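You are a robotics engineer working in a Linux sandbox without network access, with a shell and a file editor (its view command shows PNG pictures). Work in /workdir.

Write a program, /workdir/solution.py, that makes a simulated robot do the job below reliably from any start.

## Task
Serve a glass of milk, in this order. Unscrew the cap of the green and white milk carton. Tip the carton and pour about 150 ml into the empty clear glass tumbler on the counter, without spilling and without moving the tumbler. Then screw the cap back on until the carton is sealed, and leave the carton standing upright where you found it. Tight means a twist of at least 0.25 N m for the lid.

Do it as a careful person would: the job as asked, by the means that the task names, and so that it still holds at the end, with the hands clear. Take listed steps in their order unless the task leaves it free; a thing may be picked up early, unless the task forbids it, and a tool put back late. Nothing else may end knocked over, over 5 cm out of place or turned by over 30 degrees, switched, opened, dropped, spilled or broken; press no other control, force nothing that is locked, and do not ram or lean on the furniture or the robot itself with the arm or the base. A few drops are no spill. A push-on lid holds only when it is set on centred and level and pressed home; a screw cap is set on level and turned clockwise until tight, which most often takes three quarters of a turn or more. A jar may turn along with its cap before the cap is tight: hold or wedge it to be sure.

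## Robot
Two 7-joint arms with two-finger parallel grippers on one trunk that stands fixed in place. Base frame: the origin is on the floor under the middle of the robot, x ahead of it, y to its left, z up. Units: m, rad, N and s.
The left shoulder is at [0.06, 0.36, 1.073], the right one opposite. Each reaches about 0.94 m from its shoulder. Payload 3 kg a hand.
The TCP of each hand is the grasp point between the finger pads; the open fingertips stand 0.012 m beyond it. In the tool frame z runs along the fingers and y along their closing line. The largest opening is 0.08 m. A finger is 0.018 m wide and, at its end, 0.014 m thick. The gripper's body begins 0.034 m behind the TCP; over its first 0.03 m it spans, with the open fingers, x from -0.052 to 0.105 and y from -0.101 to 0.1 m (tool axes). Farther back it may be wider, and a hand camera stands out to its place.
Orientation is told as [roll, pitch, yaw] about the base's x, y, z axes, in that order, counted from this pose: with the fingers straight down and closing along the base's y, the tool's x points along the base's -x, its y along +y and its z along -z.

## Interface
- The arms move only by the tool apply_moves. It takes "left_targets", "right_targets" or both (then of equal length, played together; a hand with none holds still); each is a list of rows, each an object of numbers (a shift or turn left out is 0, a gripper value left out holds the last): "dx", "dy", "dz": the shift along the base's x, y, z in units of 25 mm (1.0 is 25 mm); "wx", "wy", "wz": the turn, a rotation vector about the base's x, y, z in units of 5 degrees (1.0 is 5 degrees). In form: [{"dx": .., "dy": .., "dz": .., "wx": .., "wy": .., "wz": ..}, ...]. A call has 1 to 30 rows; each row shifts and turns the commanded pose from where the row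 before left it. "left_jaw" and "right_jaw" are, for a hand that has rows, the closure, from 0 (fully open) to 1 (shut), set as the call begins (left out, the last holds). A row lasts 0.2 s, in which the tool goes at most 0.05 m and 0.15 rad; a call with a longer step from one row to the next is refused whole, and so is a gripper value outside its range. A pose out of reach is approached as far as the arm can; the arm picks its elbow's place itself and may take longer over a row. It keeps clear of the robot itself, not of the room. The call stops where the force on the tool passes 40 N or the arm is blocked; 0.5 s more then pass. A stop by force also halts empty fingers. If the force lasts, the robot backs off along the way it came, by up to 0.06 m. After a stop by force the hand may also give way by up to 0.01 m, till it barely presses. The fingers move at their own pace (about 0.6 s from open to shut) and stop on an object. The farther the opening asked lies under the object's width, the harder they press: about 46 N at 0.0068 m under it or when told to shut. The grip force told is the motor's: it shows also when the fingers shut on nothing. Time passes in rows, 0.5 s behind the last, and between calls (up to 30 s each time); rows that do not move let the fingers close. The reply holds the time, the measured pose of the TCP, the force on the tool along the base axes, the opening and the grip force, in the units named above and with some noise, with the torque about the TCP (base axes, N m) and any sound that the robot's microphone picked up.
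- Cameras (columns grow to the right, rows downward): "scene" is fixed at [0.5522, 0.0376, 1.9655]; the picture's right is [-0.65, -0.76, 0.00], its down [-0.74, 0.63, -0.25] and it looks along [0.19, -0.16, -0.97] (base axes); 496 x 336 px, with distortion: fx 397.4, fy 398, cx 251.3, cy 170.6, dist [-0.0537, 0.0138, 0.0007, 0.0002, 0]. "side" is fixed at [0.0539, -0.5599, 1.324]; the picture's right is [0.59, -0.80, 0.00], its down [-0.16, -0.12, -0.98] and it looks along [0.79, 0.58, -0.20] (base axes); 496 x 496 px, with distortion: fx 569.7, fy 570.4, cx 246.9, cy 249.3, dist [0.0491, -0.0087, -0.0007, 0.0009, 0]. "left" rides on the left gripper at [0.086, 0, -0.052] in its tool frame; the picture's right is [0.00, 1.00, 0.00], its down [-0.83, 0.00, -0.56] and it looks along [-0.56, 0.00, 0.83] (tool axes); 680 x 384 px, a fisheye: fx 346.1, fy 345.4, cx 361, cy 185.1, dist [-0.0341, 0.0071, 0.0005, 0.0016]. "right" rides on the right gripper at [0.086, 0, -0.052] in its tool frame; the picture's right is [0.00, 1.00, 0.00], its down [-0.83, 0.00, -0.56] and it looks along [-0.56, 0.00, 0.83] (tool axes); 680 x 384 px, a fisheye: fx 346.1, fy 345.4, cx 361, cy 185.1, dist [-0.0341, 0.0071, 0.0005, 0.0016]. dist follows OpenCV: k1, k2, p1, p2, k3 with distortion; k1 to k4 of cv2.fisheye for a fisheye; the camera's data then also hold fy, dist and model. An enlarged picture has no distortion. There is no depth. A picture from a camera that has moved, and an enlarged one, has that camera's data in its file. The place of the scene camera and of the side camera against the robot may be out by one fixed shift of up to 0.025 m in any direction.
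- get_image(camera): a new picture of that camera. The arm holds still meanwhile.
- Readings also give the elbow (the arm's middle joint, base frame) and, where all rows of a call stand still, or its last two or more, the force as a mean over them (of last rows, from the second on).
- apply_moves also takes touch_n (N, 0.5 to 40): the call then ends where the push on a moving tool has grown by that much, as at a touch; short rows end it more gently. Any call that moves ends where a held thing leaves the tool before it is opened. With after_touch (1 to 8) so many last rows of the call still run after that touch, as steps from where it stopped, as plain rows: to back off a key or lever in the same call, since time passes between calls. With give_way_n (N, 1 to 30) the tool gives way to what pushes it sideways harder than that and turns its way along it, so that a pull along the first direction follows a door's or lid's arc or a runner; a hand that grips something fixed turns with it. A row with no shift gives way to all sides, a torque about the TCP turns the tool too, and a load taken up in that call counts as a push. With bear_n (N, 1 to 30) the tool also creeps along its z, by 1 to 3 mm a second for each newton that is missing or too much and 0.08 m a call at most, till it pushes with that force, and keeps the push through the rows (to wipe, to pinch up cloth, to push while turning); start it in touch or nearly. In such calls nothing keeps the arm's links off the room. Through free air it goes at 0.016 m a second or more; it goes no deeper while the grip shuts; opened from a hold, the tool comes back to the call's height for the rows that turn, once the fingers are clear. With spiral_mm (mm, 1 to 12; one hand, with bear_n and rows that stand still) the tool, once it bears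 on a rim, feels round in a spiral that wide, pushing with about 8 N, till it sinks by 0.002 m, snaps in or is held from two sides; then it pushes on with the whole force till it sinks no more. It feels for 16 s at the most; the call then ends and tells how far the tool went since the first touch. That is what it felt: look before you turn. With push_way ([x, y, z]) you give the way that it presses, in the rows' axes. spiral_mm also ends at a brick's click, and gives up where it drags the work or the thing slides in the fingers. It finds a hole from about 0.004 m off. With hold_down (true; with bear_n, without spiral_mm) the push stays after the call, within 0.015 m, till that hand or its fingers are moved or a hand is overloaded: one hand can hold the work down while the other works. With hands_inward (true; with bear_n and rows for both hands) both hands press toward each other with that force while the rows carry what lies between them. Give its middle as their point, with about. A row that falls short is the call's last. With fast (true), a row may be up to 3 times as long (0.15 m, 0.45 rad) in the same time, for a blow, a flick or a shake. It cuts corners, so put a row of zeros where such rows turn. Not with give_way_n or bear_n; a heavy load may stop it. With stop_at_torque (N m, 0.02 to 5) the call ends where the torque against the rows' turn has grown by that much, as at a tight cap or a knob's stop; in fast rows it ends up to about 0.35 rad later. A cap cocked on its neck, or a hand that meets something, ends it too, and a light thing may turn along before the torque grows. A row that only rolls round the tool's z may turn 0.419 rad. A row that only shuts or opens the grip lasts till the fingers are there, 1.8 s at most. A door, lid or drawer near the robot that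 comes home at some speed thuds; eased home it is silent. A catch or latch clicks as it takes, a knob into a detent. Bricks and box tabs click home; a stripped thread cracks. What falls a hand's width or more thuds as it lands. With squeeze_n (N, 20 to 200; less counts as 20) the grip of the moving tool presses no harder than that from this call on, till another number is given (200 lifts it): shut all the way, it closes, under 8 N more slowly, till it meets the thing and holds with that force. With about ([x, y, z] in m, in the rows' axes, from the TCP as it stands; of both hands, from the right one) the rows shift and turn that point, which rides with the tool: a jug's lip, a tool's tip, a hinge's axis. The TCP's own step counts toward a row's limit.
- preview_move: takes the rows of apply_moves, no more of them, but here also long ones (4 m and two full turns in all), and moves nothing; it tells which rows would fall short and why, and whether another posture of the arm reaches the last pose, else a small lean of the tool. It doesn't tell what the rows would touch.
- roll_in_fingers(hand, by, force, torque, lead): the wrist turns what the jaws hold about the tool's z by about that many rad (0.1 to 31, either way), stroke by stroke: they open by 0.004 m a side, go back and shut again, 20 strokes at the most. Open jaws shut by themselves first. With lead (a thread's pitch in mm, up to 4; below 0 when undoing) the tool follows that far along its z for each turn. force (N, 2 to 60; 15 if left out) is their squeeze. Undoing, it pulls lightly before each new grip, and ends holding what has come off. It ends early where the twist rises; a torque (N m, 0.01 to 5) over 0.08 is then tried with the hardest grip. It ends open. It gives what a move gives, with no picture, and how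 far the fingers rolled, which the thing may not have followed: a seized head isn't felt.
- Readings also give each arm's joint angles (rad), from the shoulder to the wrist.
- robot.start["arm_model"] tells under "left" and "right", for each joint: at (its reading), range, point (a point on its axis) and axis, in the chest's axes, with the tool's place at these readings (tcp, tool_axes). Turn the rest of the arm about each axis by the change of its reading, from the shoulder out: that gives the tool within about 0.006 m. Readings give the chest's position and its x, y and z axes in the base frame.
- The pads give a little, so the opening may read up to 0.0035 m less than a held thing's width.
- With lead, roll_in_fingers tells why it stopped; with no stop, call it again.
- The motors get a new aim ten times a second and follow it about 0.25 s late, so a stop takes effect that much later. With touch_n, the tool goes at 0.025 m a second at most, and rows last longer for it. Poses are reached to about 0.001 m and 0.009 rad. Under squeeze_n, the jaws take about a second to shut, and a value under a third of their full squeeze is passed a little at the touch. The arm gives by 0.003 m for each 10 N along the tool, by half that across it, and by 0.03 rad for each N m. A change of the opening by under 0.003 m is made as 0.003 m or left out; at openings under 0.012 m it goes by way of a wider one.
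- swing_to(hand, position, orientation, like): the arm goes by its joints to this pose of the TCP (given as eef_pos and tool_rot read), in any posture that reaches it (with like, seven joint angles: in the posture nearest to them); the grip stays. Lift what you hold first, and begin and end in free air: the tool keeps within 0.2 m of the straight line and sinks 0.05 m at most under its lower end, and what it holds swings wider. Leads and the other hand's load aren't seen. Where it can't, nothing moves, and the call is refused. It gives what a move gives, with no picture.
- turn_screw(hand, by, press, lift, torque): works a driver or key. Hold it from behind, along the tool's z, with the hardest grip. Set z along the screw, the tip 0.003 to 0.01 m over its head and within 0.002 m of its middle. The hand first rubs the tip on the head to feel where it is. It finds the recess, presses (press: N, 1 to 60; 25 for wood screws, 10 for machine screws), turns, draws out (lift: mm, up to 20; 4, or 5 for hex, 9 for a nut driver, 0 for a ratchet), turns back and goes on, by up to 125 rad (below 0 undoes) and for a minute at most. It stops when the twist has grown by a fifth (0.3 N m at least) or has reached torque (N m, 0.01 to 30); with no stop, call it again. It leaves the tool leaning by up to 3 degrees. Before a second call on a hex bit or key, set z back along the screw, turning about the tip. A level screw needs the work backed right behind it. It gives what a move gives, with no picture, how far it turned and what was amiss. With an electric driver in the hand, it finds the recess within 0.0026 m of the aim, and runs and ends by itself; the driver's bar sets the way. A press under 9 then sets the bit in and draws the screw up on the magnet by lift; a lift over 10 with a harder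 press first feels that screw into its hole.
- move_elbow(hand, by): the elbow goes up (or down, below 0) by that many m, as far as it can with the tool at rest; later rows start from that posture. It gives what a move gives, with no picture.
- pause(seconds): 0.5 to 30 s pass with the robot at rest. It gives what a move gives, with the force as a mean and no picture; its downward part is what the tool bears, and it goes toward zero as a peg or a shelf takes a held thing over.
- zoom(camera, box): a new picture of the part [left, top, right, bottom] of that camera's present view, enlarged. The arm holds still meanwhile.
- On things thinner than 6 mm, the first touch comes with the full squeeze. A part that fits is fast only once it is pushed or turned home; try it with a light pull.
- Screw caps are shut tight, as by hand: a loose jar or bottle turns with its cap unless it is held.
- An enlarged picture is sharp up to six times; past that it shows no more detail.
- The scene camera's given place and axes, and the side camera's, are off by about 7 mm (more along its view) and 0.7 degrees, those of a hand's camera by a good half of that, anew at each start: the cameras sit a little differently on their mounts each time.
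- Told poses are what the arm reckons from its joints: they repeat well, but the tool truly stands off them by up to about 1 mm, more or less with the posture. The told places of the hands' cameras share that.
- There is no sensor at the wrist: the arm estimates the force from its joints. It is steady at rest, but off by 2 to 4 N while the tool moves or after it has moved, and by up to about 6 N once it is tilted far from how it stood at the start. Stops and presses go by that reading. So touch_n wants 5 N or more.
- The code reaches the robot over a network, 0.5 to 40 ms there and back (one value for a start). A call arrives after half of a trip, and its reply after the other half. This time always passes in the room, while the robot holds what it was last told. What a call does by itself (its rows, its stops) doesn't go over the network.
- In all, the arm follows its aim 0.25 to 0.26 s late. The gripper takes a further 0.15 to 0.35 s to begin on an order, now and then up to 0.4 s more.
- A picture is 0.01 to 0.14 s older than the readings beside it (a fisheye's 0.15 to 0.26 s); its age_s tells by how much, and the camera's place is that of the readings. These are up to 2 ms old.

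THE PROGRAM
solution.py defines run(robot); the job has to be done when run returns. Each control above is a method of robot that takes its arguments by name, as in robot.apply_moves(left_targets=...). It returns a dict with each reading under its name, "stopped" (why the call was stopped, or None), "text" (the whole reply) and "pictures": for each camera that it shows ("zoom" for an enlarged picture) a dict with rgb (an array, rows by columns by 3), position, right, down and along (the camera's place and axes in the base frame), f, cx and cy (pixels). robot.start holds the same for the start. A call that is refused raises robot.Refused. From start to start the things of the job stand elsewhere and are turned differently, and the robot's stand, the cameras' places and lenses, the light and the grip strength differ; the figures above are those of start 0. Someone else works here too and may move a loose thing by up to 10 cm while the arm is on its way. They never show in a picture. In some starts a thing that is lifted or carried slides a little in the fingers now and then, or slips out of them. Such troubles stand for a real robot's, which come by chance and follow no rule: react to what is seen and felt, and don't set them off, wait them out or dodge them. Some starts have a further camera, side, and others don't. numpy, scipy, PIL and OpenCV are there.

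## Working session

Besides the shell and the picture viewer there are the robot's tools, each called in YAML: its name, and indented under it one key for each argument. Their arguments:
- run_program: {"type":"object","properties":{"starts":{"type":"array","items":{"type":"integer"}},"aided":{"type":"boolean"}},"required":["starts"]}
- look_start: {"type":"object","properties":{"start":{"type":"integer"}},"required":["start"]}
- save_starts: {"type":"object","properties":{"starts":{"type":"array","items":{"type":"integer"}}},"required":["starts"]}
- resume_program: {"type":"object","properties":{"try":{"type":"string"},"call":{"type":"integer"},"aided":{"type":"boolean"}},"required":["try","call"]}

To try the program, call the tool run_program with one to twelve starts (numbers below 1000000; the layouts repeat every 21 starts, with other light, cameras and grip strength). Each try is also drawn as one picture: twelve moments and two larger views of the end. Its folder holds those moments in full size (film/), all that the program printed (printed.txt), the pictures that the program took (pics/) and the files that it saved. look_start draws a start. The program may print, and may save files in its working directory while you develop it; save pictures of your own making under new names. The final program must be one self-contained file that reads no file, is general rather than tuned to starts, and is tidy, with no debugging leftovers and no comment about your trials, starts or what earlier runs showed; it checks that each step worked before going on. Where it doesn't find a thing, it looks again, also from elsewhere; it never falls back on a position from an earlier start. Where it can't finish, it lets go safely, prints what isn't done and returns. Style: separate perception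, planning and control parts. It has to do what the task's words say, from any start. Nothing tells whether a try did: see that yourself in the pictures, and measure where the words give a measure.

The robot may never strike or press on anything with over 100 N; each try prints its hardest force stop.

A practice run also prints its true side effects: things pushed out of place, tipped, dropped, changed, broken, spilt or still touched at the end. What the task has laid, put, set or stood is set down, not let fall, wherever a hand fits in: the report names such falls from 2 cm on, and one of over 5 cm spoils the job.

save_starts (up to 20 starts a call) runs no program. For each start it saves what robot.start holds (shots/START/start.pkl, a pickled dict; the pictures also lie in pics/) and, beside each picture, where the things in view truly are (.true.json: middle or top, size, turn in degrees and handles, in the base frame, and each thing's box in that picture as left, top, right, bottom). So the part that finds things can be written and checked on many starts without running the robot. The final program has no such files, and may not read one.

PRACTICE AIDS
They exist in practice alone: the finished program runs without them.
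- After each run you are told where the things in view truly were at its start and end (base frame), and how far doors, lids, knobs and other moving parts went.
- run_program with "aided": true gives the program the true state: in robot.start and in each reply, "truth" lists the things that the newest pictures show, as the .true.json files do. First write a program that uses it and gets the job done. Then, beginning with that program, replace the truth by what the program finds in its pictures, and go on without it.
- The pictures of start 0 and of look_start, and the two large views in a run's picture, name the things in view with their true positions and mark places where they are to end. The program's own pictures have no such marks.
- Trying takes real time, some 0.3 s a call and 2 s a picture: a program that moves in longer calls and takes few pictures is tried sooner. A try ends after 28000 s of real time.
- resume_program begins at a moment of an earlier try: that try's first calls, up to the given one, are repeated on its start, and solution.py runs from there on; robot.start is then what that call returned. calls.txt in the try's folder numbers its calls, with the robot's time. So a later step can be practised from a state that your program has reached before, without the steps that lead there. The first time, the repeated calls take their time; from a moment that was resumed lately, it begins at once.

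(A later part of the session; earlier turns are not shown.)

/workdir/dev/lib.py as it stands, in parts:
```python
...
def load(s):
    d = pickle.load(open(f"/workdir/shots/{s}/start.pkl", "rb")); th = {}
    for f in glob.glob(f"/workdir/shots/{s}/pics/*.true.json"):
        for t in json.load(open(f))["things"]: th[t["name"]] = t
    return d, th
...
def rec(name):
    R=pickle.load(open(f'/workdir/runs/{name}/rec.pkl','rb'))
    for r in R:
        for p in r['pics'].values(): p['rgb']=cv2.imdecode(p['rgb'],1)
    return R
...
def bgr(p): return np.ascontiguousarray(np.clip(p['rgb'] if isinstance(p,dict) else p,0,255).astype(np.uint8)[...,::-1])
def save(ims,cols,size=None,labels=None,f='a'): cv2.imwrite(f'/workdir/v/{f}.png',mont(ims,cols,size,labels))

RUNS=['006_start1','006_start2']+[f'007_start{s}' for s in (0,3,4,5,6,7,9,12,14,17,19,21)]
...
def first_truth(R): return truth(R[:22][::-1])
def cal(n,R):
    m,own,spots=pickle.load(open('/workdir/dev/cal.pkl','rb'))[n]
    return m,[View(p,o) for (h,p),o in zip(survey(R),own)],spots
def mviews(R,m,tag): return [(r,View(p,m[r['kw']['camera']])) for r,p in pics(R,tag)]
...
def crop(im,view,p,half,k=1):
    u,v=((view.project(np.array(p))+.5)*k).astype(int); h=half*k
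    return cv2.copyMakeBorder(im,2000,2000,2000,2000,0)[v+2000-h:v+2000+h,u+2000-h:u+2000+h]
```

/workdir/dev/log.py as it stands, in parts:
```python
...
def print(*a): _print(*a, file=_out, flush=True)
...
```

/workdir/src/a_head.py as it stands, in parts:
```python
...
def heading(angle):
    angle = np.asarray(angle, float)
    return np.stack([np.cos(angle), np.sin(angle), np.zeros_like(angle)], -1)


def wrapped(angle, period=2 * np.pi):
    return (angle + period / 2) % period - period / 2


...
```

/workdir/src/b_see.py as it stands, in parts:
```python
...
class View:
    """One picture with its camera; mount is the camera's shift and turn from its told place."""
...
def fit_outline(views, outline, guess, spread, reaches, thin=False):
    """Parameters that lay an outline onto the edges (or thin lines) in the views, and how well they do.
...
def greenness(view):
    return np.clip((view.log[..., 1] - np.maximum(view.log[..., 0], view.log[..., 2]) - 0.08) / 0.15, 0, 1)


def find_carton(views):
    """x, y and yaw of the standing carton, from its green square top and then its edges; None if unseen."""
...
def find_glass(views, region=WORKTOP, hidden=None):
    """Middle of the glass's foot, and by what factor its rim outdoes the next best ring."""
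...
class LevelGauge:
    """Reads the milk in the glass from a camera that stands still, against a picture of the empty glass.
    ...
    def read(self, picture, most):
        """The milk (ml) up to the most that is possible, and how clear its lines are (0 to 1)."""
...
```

```bash
cd /workdir && tail -42 runs/009_start14/solution.py | head -22 | cut -c1-260; grep -n "def run" -A22 runs/009_start14/solution.py | head -40 | cut -c1-260; cut -c1-200 runs/006_start1/log.txt 2>/dev/null | grep -v "^#" | head -80 || true; cat runs/006_start1/printed.txt | cut -c1-200 | head -80
```

```text
        print("=== offset", off)
        move(home + [*off, 0] - H.read(B, "eef_pos")); say("above", True)
        move([0, 0, -0.013], n=13, touch_n=5); say("touch", True)
        r = H.call("apply_moves", **{B + "_targets": [{}] * 3}, bear_n=6, spiral_mm=6); say("spiral", True)
        move([0, 0, -0.0004], wz=-45, n=6, stop_at_torque=0.25); say("turned", True)
        move([0, 0, 0.005], n=5); say("pulled", True)
        move([0, 0, -0.002], n=2)
        move([0, 0, 0.001], wz=45, n=4); say("undone", True)
        move([0, 0, 0.001], wz=30, n=4); say("undone more", True)
        move([0, 0, 0.004], n=4, touch_n=8); say("lift", True)
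        move([0, 0, home[2] - H.read(B, "eef_pos")[2]], n=4, touch_n=8); say("lift", True)
        move([0, 0, 0], wz=-30, n=2)


# ---- development only
import pickle, time
np.set_printoptions(precision=4, suppress=True, linewidth=220)
class Spy:
    def __init__(s, robot): s._r = robot; s.start = robot.start; s.Refused = robot.Refused; s.n = 0; s.rec = []; s.truth = {}; s.tag = ""; s._note("start", {}, robot.start)
    def _note(s, name, kw, rep):
        for t in rep.get("truth") or []: s.truth[t["name"]] = t
        pics = {c: dict(p, rgb=cv2.imencode(".png", np.ascontiguousarray(p["rgb"]))[1]) for c, p in (rep.get("pictures") or {}).items()}
540:def run(robot):
541-    H = Hands(robot); T = robot.truth
542-    B = "right" if abs(H.read("right", "tool_rot")[1]) < 0.5 else "left"; A = HANDS[B == "left"]
543-    def say(tag, look=False):
544-        if look: H.look(B)
545-        print(f"{tag} t={H.state['clock']} B", H.read(B, "eef_pos"), round(np.degrees(H.read(B, "tool_rot")[2]),1), H.read(B, "contact_force"), H.read(B, "moment"), H.read(B,"width"), "| A", H.read(A, "eef_pos"), H.read(A, "contact_force"), H.read(A, "mome
546-    def move(d, wz=0.0, n=2, **o): return H.call("apply_moves", **{B + "_targets": [dict(dx=d[0]/0.025/n, dy=d[1]/0.025/n, dz=d[2]/0.025/n, wz=wz/5/n)] * n}, **o)
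547-    H.call("pause", seconds=0.5); say("start", True); home = H.read(B, "eef_pos")
548-    print(robot.start.get("arm_model", {}).get(B, {}).get("range"))
549-    for off in ((0.0, 0.0), (0.002, 0.0), (-0.002, 0.003), (0.0, -0.005)):
550-        print("=== offset", off)
551-        move(home + [*off, 0] - H.read(B, "eef_pos")); say("above", True)
552-        move([0, 0, -0.013], n=13, touch_n=5); say("touch", True)
553-        r = H.call("apply_moves", **{B + "_targets": [{}] * 3}, bear_n=6, spiral_mm=6); say("spiral", True)
554-        move([0, 0, -0.0004], wz=-45, n=6, stop_at_torque=0.25); say("turned", True)
555-        move([0, 0, 0.005], n=5); say("pulled", True)
556-        move([0, 0, -0.002], n=2)
557-        move([0, 0, 0.001], wz=45, n=4); say("undone", True)
558-        move([0, 0, 0.001], wz=30, n=4); say("undone more", True)
559-        move([0, 0, 0.004], n=4, touch_n=8); say("lift", True)
560-        move([0, 0, home[2] - H.read(B, "eef_pos")[2]], n=4, touch_n=8); say("lift", True)
561-        move([0, 0, 0], wz=-30, n=2)
562-
--
587:def run(robot):
588-    spy = Spy(robot)
589-    try: _run(spy)
590-    finally:
591-        pickle.dump(spy.rec, open("rec.pkl", "wb")); _print("#end")
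start: t=0.0 F [0. 0. 0.] w 0.08 carton [0.739 0.147 1.016] -105.0 0 lid [0.739 0.147 1.131] 0 glass [ 0.734 -0.162]
surveyed: t=34.8 F [-1.5 -1.4  1. ] w 0.08 carton [0.739 0.147 1.016] -105.0 0 lid [0.739 0.147 1.131] 0 glass [ 0.734 -0.162]
plan right 0.6678186080613413 -15.000000000000009 0.7
ready: t=38.4 F [ 0.2 -4.2  0.1] w 0.08 carton [0.739 0.147 1.016] -105.0 0 lid [0.739 0.147 1.131] 0 glass [ 0.734 -0.162]
standoff: t=40.5 F [-0.8 -4.1  0.4] w 0.08 carton [0.739 0.147 1.016] -105.0 0 lid [0.739 0.147 1.131] 0 glass [ 0.734 -0.162]
standoff: t=42.1 F [-1.3 -2.7 -0.6] w 0.08 carton [0.739 0.147 1.016] -105.0 0 lid [0.739 0.147 1.131] 0 glass [ 0.734 -0.162]
gripped: t=46.2 F [-2.3 -3.7  0.3] w 0.0665 carton [0.739 0.147 1.017] -105.0 0 lid [0.739 0.147 1.131] 0 glass [ 0.734 -0.162]
carry: t=47.5 F [-0.5 -3.7 -9.2] w 0.0665 carton [0.739 0.147 1.036] -105.0 1 lid [0.74  0.148 1.15 ] 1 glass [ 0.734 -0.162]
carry: t=49.2 F [-1.3 -3.7 -9.2] w 0.0665 carton [0.719 0.098 1.036] -105.0 1 lid [0.719 0.099 1.151] 1 glass [ 0.734 -0.162]
carry: t=52.0 F [-0.5 -3.5 -8.3] w 0.0665 carton [0.585 0.098 1.036] -105.0 1 lid [0.585 0.1   1.15 ] 1 glass [ 0.734 -0.162]
carry: t=54.9 F [ 0.2 -3.7 -8.7] w 0.0665 carton [ 0.585 -0.06   1.036] -105.0 1 lid [ 0.585 -0.059  1.15 ] 1 glass [ 0.734 -0.162]
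cap: t=59.5 F [-0.7  0.2  1. ] w 0.08 carton [ 0.584 -0.061  1.036] -105.0 1 lid [ 0.586 -0.06   1.15 ] 1 glass [ 0.734 -0.162]
cap: t=60.8 F [ 0.8 -1.3  1.5] w 0.08 carton [ 0.583 -0.06   1.034] -105.0 4 lid [ 0.591 -0.062  1.148] 4 glass [ 0.734 -0.162]
#44 t=95.7 roll_in_fingers STOP: it has come off its thread and is still held
#44 roll_in_fingers text: fingers rolled: -4.904
#44 roll_in_fingers text: strokes: 4
['fingers rolled: -4.904', 'strokes: 4', 'stopped: it has come off its thread and is still held']
off: t=95.7 F [-0.8 -0.5 -0.1] w 0.0262 carton [ 0.583 -0.06   1.035] -105.0 3 lid [ 0.59  -0.061  1.158] 2 glass [ 0.734 -0.162]
lifted: t=97.7 F [-1.6 -0.2  1. ] w 0.026 carton [ 0.583 -0.06   1.035] -105.0 3 lid [ 0.59  -0.061  1.192] 2 glass [ 0.734 -0.162]
pouring -29.999999999999996 0.4947404695984501
watch: t=114.2 F [-0.5  0.   2.1] w 0.026 carton [ 0.583 -0.06   1.035] -105.0 3 lid [0.702 0.02  1.079] 35 glass [ 0.734 -0.162]
beside: t=120.0 F [-0.1 -3.4 -8.6] w 0.0665 carton [ 0.683 -0.245  1.034] -120.0 5 lid [0.702 0.021 1.08 ] 35 glass [ 0.734 -0.162]
tilted: t=126.2 F [-1.3 -4.6 -8.1] w 0.0665 carton [ 0.674 -0.263  1.019] -120.0 51 lid [0.702 0.021 1.08 ] 35 glass [ 0.734 -0.162]
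final 0.0
poured: t=186.6 F [ 0.4 -3.7 -1.2] w 0.0663 carton [ 0.684 -0.246  1.034] -120.0 5 lid [0.702 0.021 1.08 ] 35 glass [ 0.734 -0.162]
back: t=204.2 F [-1.2  0.2  1. ] w 0.0258 carton [ 0.582 -0.06   1.034] -105.0 5 lid [ 0.59  -0.058  1.193] 0 glass [ 0.734 -0.162]
back: t=204.2 F [-0.1 -3.  -0.7] w 0.0663 carton [ 0.582 -0.06   1.034] -105.0 5 lid [ 0.59  -0.058  1.193] 0 glass [ 0.734 -0.162]
seat: t=210.7 F [-0.6 -0.8 -0.5] w 0.0258 carton [ 0.583 -0.06   1.034] -105.0 5 lid [ 0.59  -0.062  1.16 ] 0 glass [ 0.734 -0.162]
borne: t=212.4 F [-2.3  0.7  5. ] w 0.0258 carton [ 0.582 -0.06   1.033] -105.0 5 lid [ 0.59  -0.062  1.154] 0 glass [ 0.734 -0.162]
[-0.0005 -0.0002 -0.0035]
#169 t=230.6 roll_in_fingers STOP: the twist at the wrist rose to the torque asked for
#169 roll_in_fingers text: fingers rolled: 4.468
#169 roll_in_fingers text: strokes: 3
['fingers rolled: 4.468', 'strokes: 3', 'stopped: the twist at the wrist rose to the torque asked for']
rolled: t=230.6 F [0.3 1.1 0. ] w 0.0413 carton [ 0.584 -0.06   1.034] -105.0 1 lid [ 0.586 -0.061  1.148] 1 glass [ 0.734 -0.162]
capped: t=239.7 F [ 0.  -1.2  0.3] w 0.08 carton [ 0.584 -0.06   1.034] -105.0 1 lid [ 0.586 -0.061  1.148] 1 glass [ 0.734 -0.162]
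over: t=254.0 F [-0.8 -4.7 -1.8] w 0.0663 carton [0.739 0.148 1.033] -105.0 1 lid [0.742 0.147 1.148] 1 glass [ 0.734 -0.162]
#182 t=256.2 apply_moves STOP: stopped in row 8 (right hand): the force on the tool changed by as much as was asked; the commanded pose now lies on the row's line, as far along as the tool got
down: t=256.2 F [-1.2 -4.  -0.1] w 0.0663 carton [0.739 0.148 1.017] -105.0 1 lid [0.741 0.147 1.131] 1 glass [ 0.734 -0.162]
[ 0.0006 -0.0001  0.003 ]
end: t=262.9 F [-1.3 -3.2  1. ] w 0.08 carton [0.737 0.148 1.016] -105.0 0 lid [0.737 0.148 1.131] 0 glass [ 0.734 -0.162]
#end
```

```bash
cd /workdir && grep -l "left the tool" runs/*/log.txt; for f in $(grep -l "left the tool" runs/007*/log.txt); do echo $f; grep -B3 -A4 "left the tool" $f | cut -c1-240; done; cat dev/t11.py dev/t12.py dev/t13.py dev/t14.py; cat runs/007_start0/printed.txt | head; cat dev/mont.py
```

```text
runs/007_start9/log.txt
runs/007_start9/log.txt
off: t=97.1 F [-2.2 -2.2  1.2] w 0.0258 carton [ 0.591 -0.067  1.013] -36.0 2 lid [ 0.588 -0.064  1.135] 1 glass [ 0.873 -0.241]
lifted: t=99.0 F [-1.4  0.8  1.3] w 0.0258 carton [ 0.591 -0.067  1.013] -36.0 2 lid [ 0.588 -0.064  1.171] 0 glass [ 0.873 -0.241]
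pouring -40.0 2.233352476668898
#54 t=116.1 apply_moves STOP: stopped in row 4 (left hand): the held thing left the tool; the commanded pose is now the measured one
#54 apply_moves text: heard: thud
watch: t=116.1 F [-2.3 -0.4  1.8] w 0.0 carton [ 0.591 -0.067  1.013] -36.0 2 lid [ 0.825 -0.124  0.905] 180 glass [ 0.873 -0.241]
#57 t=123.5 apply_moves STOP: stopped in row 14 (right hand): the force on the tool passed its limit at 40 N (the readings are from after the stop); the commanded pose is now the measured one
#57 apply_moves text: stops so far: 1, the hardest at 40 N
beside: t=123.5 F [-7.4  5.7  2.1] w 0.067 carton [ 0.722 -0.309  1.005] -44.0 36 lid [ 0.825 -0.124  0.905] 180 glass [ 0.873 -0.241]
#59 t=125.8 apply_moves STOP: stopped in row 9 (right hand): the held thing left the tool; the commanded pose is now the measured one
#59 apply_moves text: stops so far: 1, the hardest at 40 N
#60 apply_moves text: stops so far: 1, the hardest at 40 N
#61 apply_moves text: stops so far: 1, the hardest at 40 N
tilted: t=129.9 F [-2.8  6.   3.1] w 0.0 carton [ 0.761 -0.331  0.938] -108.0 90 lid [ 0.825 -0.124  0.905] 180 glass [ 0.873 -0.241]
from lib import *
ims=[]
for n in ('007_start9','007_start17'):
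    R=rec(n); m,views,spots=cal(n,R); T=first_truth(R)['tumbler']
    for v in views:
        ims.append(crop(cv2.resize(bgr(v.rgb),None,fx=3,fy=3,interpolation=cv2.INTER_CUBIC),v,T['centre'],50,3))
for n in ('007_start9','007_start17','007_start6','007_start0'):
    R=rec(n); m,views,spots=cal(n,R); T=first_truth(R)['tumbler']
    for _,v in mviews(R,m,'glass')[:2]:
        ims.append(crop(cv2.resize(bgr(v.rgb),None,fx=2,fy=2,interpolation=cv2.INTER_CUBIC),v,T['centre'],85,2))
save(ims,8,(240,240))
from lib import *
def rim(p,view):
    return arcs([p[0],p[1],.9+p[2]],p[3],16),np.ones(16,bool)
P=[]
for n in RUNS:
    R=rec(n); m,views,spots=cal(n,R); T=first_truth(R)['tumbler']; C=first_truth(R)['milk carton']; t=time.time()
    c=np.array(T['centre'][:2]); e=lambda p:np.round(np.r_[p[:2]-c,p[2:]]*1000,1)
    p,q=fit_outline(views,rim,[*c,.091,.039],[.005,.005,.003,.002],(.004,.003,.002),True); o=f'{n:12s} {e(p)} {q:.2f}'
    w=[v for _,v in mviews(R,m,'glass')]
    p1,q=fit_outline(w[:2],rim,[*c,.091,.039],[.005,.005,.003,.002],(.004,.003,.002),True); o+=f' | {e(p1)} {q:.2f}'
    for ww in (w[:1],w[1:2]):
        p2,q=fit_outline(ww,rim,[*(c+.003),.091,.039],[.005,.005,1e-5,1e-5],(.004,.003,.002),True); o+=f' | {e(p2)[:2]} {q:.2f}'
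    p2,q=fit_outline(w[:2],rim,[*(c+.03),.091,.039],[.005,.005,1e-5,1e-5],(.004,.003,.002),True); o+=f' | wrong {q:.2f}'
    p3,q=fit_outline(views,carton_outline,[*C['centre'][:2],np.radians(C['yaw']),.034,.003,.2215],[.005,.005,.05,.001,.002,.002],(.003,.002))
    near=[v for _,v in mviews(R,m,'ready')+mviews(R,m,'standoff')]
    p4,q=fit_outline(near,carton_outline,[*C['centre'][:2],np.radians(C['yaw']),.034,.003,.2215],[.0003,.0003,.01,.001,.002,.002],(.003,.002,.001))
    print(o,np.round(p3[3:]*1000,1),np.round(p4[3:]*1000,1)); P.append(np.r_[p[2:],p1[2:],p3[3:],p4[3:]])
print(np.median(P,0)*1000)
from lib import *
ims=[];L=[]
for n in sys.argv[1].split(','):
  R=rec(n)
  P=pics(R,'held')
  for r,p in [P[0],P[2],P[-1]]: ims.append(bgr(p)); L.append(f"{n} {r['n']}")
save(ims,3,(560,316),L)
from lib import *
for n in RUNS:
    R=rec(n); m,views,spots=cal(n,R); s=int(n.split('start')[1])%21; T=first_truth(R); t=time.time()
    g,q=find_glass(views); 
    o=f"{n} {find_edge(views,spots):.3f} {T['microwave power dial']['centre'][0] if 'microwave power dial' in T else 0} glass {np.round((g[:2]-T['tumbler']['centre'][:2])*1000,1)} {q:.2f} {time.time()-t:.1f}"
    w=[v for _,v in mviews(R,m,'glass')]
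    for ww in (w[:2],w[:1],w[1:2],w[2:3]):
        g2,q=find_glass(ww,(g[:2]-.15,g[:2]+.15)); o+=f" | {np.round((g2[:2]-T['tumbler']['centre'][:2])*1000,1)} {q:.2f}"
    print(o)
#end
import sys,cv2,numpy as np
def mont(ims,cols,size=None,labels=None):
    if size is None: size=(max(i.shape[1] for i in ims),max(i.shape[0] for i in ims))
    rows=(len(ims)+cols-1)//cols
    out=np.zeros((rows*size[1],cols*size[0],3),np.uint8)
    for k,im in enumerate(ims):
        s=min(size[0]/im.shape[1],size[1]/im.shape[0])
        im=cv2.resize(im,(int(im.shape[1]*s),int(im.shape[0]*s)),interpolation=cv2.INTER_AREA if s<1 else cv2.INTER_CUBIC)
        r,c=divmod(k,cols)
        out[r*size[1]:r*size[1]+im.shape[0],c*size[0]:c*size[0]+im.shape[1]]=im
        if labels: cv2.putText(out,str(labels[k]),(c*size[0]+4,r*size[1]+18),0,0.55,(255,0,255),2)
    return out
if __name__=='__main__':
    out=sys.argv[1];cols=int(sys.argv[2]);w=int(sys.argv[3]);fs=sys.argv[4:]
    ims=[cv2.imread(f) for f in fs]
    h=int(w*max(i.shape[0]/i.shape[1] for i in ims))
    cv2.imwrite(out,mont(ims,cols,(w,h),[f.replace('/pics/','/').replace('.png','')[-22:] for f in fs]))
```

```bash
cd /workdir/dev && cat > t21.py <<'E'
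from lib import *
rng=np.random.default_rng(1)
for n in RUNS:
    R=rec(n); m,views,spots=cal(n,R); C=first_truth(R)['milk carton']; c=np.array([*C['centre'][:2],np.radians(C['yaw'])])
    p,q=find_carton(views); o=f'{n:12s} survey {np.round((p-c)[:2]*1000,1)} {np.degrees(wrapped(p[2]-c[2],np.pi/2)):.1f} {q:.2f}'
    near=[v for _,v in mviews(R,m,'ready')+mviews(R,m,'standoff')]
    for v in near:
        f,q=fit_outline([v],carton_outline,p,(.005,.005,.05),(.006,.004,.002,.0012)); o+=f' | {np.round((f-p)[:2]*1000,1)} {q:.2f}'
        W=[]
        for k in range(12):
            g=p+np.r_[heading(rng.uniform(0,6.3))[:2]*rng.uniform(.015,.1),0]
            f,q=fit_outline([v],carton_outline,g,(.005,.005,.05),(.006,.004,.002,.0012)); W.append(q*(np.linalg.norm((f-g)[:2])<.005))
        o+=f' w{max(W):.2f}'
    print(o)
for n in RUNS:
    R=rec(n); m,views,spots=cal(n,R); g,_=find_glass(views); o=f'{n:12s}'
    for _,v in mviews(R,m,'glass')[1:]+mviews(R,m,'empty'):
        G=LevelGauge(v,g); o+=f' | {np.round((G.foot-g)*1000,1)} {G.quality:.2f}'
    o+=' wrong '+str(np.round([LevelGauge(v,g+heading(rng.uniform(0,6.3))*rng.uniform(.015,.1)).quality for k in range(8)],2))
    print(o)
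E
python t21.py; cat > t22.py <<'E'
from lib import *
for n in ('006_start1','006_start2'):
    R=rec(n); m,views,spots=cal(n,R); g=np.array([*first_truth(R)['tumbler']['centre'][:2],.9])
    G=LevelGauge(mviews(R,m,'empty')[0][1],g); o=''
    for r,v in mviews(R,m,'pour'):
        ml,q=G.read(v.picture,260); o+=f"{r['tag'][5:]}:{ml:.0f}/{q:.2f} "
    print(n,o)
E
python t22.py
```

```text
006_start1   survey [ 0.1 -1. ] -0.4 0.58 | [0.5 0.7] 0.34 w0.38 | [ 0.2 -0.4] 0.53 w0.23 | [ 2.7 -1.7] 0.44 w0.23
006_start2   survey [0.9 0.2] -0.6 0.60 | [2.8 1.2] 0.78 w0.46 | [2.  0.6] 0.74 w0.36 | [3.1 0.9] 0.82 w0.29
007_start0   survey [-0.2 -0.5] 0.5 0.53 | [ 1.7 -0.1] 0.67 w0.28 | [ 1.8 -2.6] 0.53 w0.18 | [ 0.3 -2.5] 0.72 w0.64
007_start3   survey [-0.7 -1. ] 0.2 0.55 | [0.2 3. ] 0.68 w0.39 | [0.5 2.8] 0.69 w0.28 | [0.6 3.2] 0.67 w0.39
007_start4   survey [-0.5  0.2] -0.2 0.66 | [-1.2 -1.2] 0.63 w0.35 | [ 1.8 -0.8] 0.69 w0.39 | [ 1.5 -0.5] 0.80 w0.69
007_start5   survey [-0.4 -0.9] -0.0 0.60 | [2.  0.4] 0.40 w0.26 | [ 2.9 -0.6] 0.59 w0.26 | [ 2.8 -1.3] 0.62 w0.55
007_start6   survey [-0.3 -0.1] -0.1 0.70 | [ 3.  -0.2] 0.73 w0.28 | [ 2.4 -0. ] 0.72 w0.56 | [ 2.6 -0.3] 0.85 w0.55
007_start7   survey [ 0.5 -0.3] 0.2 0.57 | [-0.2 -0.2] 0.50 w0.22 | [ 0.7 -1.3] 0.59 w0.45 | [ 0.3 -0.8] 0.60 w0.52
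007_start9   survey [0.5 0.2] -0.1 0.51 | [ 1.5 -1.7] 0.56 w0.21 | [ 0.5 -0.5] 0.57 w0.37 | [ 1.2 -1.7] 0.68 w0.54
007_start12  survey [ 0.  -0.7] 0.5 0.55 | [5.4 1.7] 0.70 w0.40 | [2.1 0.9] 0.67 w0.37 | [ 0.9 -0.5] 0.74 w0.46
007_start14  survey [0.1 0.6] 0.1 0.58 | [-0.9  0.5] 0.63 w0.39 | [-1.6  0.5] 0.71 w0.40 | [-1.   0.4] 0.59 w0.46
007_start17  survey [ 0.5 -1.2] -0.6 0.62 | [ 1.4 -1.9] 0.57 w0.36 | [ 1.2 -1.5] 0.64 w0.35 | [1.3 0.2] 0.75 w0.58
007_start19  survey [ 0.6 -0.6] 0.7 0.55 | [ 3.1 -1.7] 0.48 w0.28 | [ 2.2 -1.8] 0.56 w0.24 | [ 1.9 -2.1] 0.73 w0.56
007_start21  survey [ 0.7 -0.2] 0.5 0.57 | [0.9 0. ] 0.52 w0.30 | [0.4 0.5] 0.48 w0.37 | [ 0.9 -0.6] 0.74 w0.42
006_start1   | [-0.9 -0.1  0.9] 0.55 | [-0.6 -0.5  0.1] 0.56 | [-0.9 -0.1  0. ] 0.62 wrong [0.21 0.23 0.22 0.17 0.15 0.21 0.17 0.33]
006_start2   | [ 0.5 -0.4 -1.7] 0.66 | [-0.1 -0.2 -1.1] 0.67 | [-0.  -0.2 -1.3] 0.68 wrong [0.14 0.13 0.29 0.2  0.32 0.17 0.06 0.23]
007_start0   | [-0.2 -0.1  0.1] 0.42 | [0.5 0.3 1.8] 0.52 | [0.2 0.5 1.8] 0.55 wrong [0.19 0.29 0.4  0.36 0.15 0.28 0.26 0.23]
007_start3   | [1.  0.5 1.5] 0.71 | [1.  0.3 0.8] 0.70 | [1.1 0.2 1. ] 0.65 wrong [0.27 0.21 0.37 0.33 0.2  0.29 0.27 0.2 ]
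007_start4   | [0.2 0.1 2.3] 0.71 | [0.  0.  1.5] 0.64 | [0.1 0.3 1.3] 0.68 wrong [0.16 0.19 0.13 0.19 0.28 0.13 0.2  0.22]
007_start5   | [-0.1 -0.3  1.1] 0.61 | [-0.5 -0.3  0.8] 0.71 | [-0.5 -0.3  0.8] 0.76 wrong [0.38 0.11 0.2  0.18 0.15 0.2  0.36 0.23]
007_start6   | [ 0.7 -0.9 -1. ] 0.53 | [ 0.9 -1.  -1.4] 0.62 | [-0.2 -0.5  0.1] 0.42 wrong [0.16 0.22 0.33 0.19 0.17 0.18 0.24 0.24]
007_start7   | [ 1.  -0.1  1.1] 0.54 | [ 0.6 -0.1  1.3] 0.56 | [ 0.8 -0.   0.9] 0.58 wrong [0.36 0.14 0.33 0.33 0.26 0.16 0.33 0.36]
007_start9   | [ 0.6 -0.7  4.5] 0.59 | [ 0.2 -0.6  1.3] 0.54 | [-0.1 -0.5  0.7] 0.67 wrong [0.27 0.24 0.25 0.14 0.16 0.3  0.15 0.25]
007_start12  | [-0.3  0.3  0.2] 0.56 | [-0.4  0.2 -0.5] 0.57 | [-0.5  0.3 -0.3] 0.48 wrong [0.2  0.23 0.18 0.23 0.44 0.15 0.18 0.21]
007_start14  | [ 0.3 -0.2  0.2] 0.68 | [-0.  -0.1  0.2] 0.68 | [-0.  -0.   0.2] 0.64 wrong [0.15 0.35 0.26 0.14 0.2  0.22 0.11 0.23]
007_start17  | [ 0.1 -0.4 -1.3] 0.41 | [ 0.4 -0.3 -0.5] 0.63 | [ 0.1 -0.1 -0.2] 0.37 wrong [0.16 0.19 0.13 0.16 0.13 0.15 0.12 0.16]
007_start19  | [ 0.6 -0.2  1.5] 0.56 | [-0.2  0.   0.7] 0.55 | [ 0.4 -0.4  0.5] 0.70 wrong [0.17 0.22 0.34 0.13 0.31 0.15 0.2  0.37]
007_start21  | [ 0.9 -0.1  0.8] 0.58 | [ 0.5 -0.2  1.7] 0.52 | [ 0.9 -0.2  1.5] 0.61 wrong [0.34 0.26 0.18 0.33 0.19 0.1  0.26 0.16]
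006_start1 52.0:207/0.06 54.0:251/0.10 56.0:188/0.07 58.0:13/0.07 60.0:13/0.12 62.0:209/0.08 64.0:13/0.07 66.0:13/0.13 68.0:13/0.12 70.0:13/0.11 72.0:13/0.11 73.0:15/0.23 74.0:13/0.54 75.0:13/0.65 76.0:13/0.69 77.0:28/0.67 78.0:41/0.58 79.0:58/0.56 80.0:67/0.49 81.0:91/0.50 82.0:110/0.45 83.0:136/0.52 84.0:161/0.55 85.0:192/0.51 86.0:219/0.52 87.0:251/0.54 88.0:258/0.21 89.0:188/0.21 90.0:230/0.24 91.0:213/0.34 92.0:213/0.29 93.0:221/0.30 94.0:219/0.36 95.0:221/0.32 96.0:215/0.28 97.0:226/0.30 98.0:219/0.31 99.0:213/0.33 100.0:221/0.34 101.0:234/0.30 102.0:209/0.29 103.0:230/0.25 104.0:215/0.30 d:13/0.34 d:236/0.41 
006_start2 52.0:217/0.12 54.0:213/0.08 56.0:219/0.14 58.0:215/0.09 60.0:217/0.10 62.0:236/0.08 64.0:213/0.12 66.0:207/0.15 68.0:213/0.11 70.0:215/0.13 72.0:207/0.11 73.0:151/0.09 74.0:215/0.10 75.0:207/0.13 76.0:207/0.12 77.0:215/0.12 78.0:151/0.08 79.0:215/0.13 80.0:142/0.32 81.0:15/0.63 82.0:24/0.69 83.0:39/0.73 84.0:58/0.72 85.0:81/0.72 86.0:102/0.71 87.0:122/0.69 88.0:151/0.68 89.0:183/0.63 d:198/0.57 d:198/0.56 
```

```bash
cd /workdir/dev && cat > t23.py <<'E'
from lib import *
ims=[];L=[]
for s in range(40):
    d,th=load(s); v=View(d['pictures']['scene']); c=np.array([*th['milk carton']['centre'][:2],1.1215])
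    a=crop(bgr(v.rgb),v,c,32); g=crop(np.repeat((greenness(v)*255).astype(np.uint8)[...,None],3,2),v,c,32)
    ims.append(np.hstack([a,g])); L.append(f"{s} {np.round(v.position,1)[[0,1,2]]}"[:22])
save(ims,7,(256,128),L)
E
python t23.py
```

```text
(no output)
```

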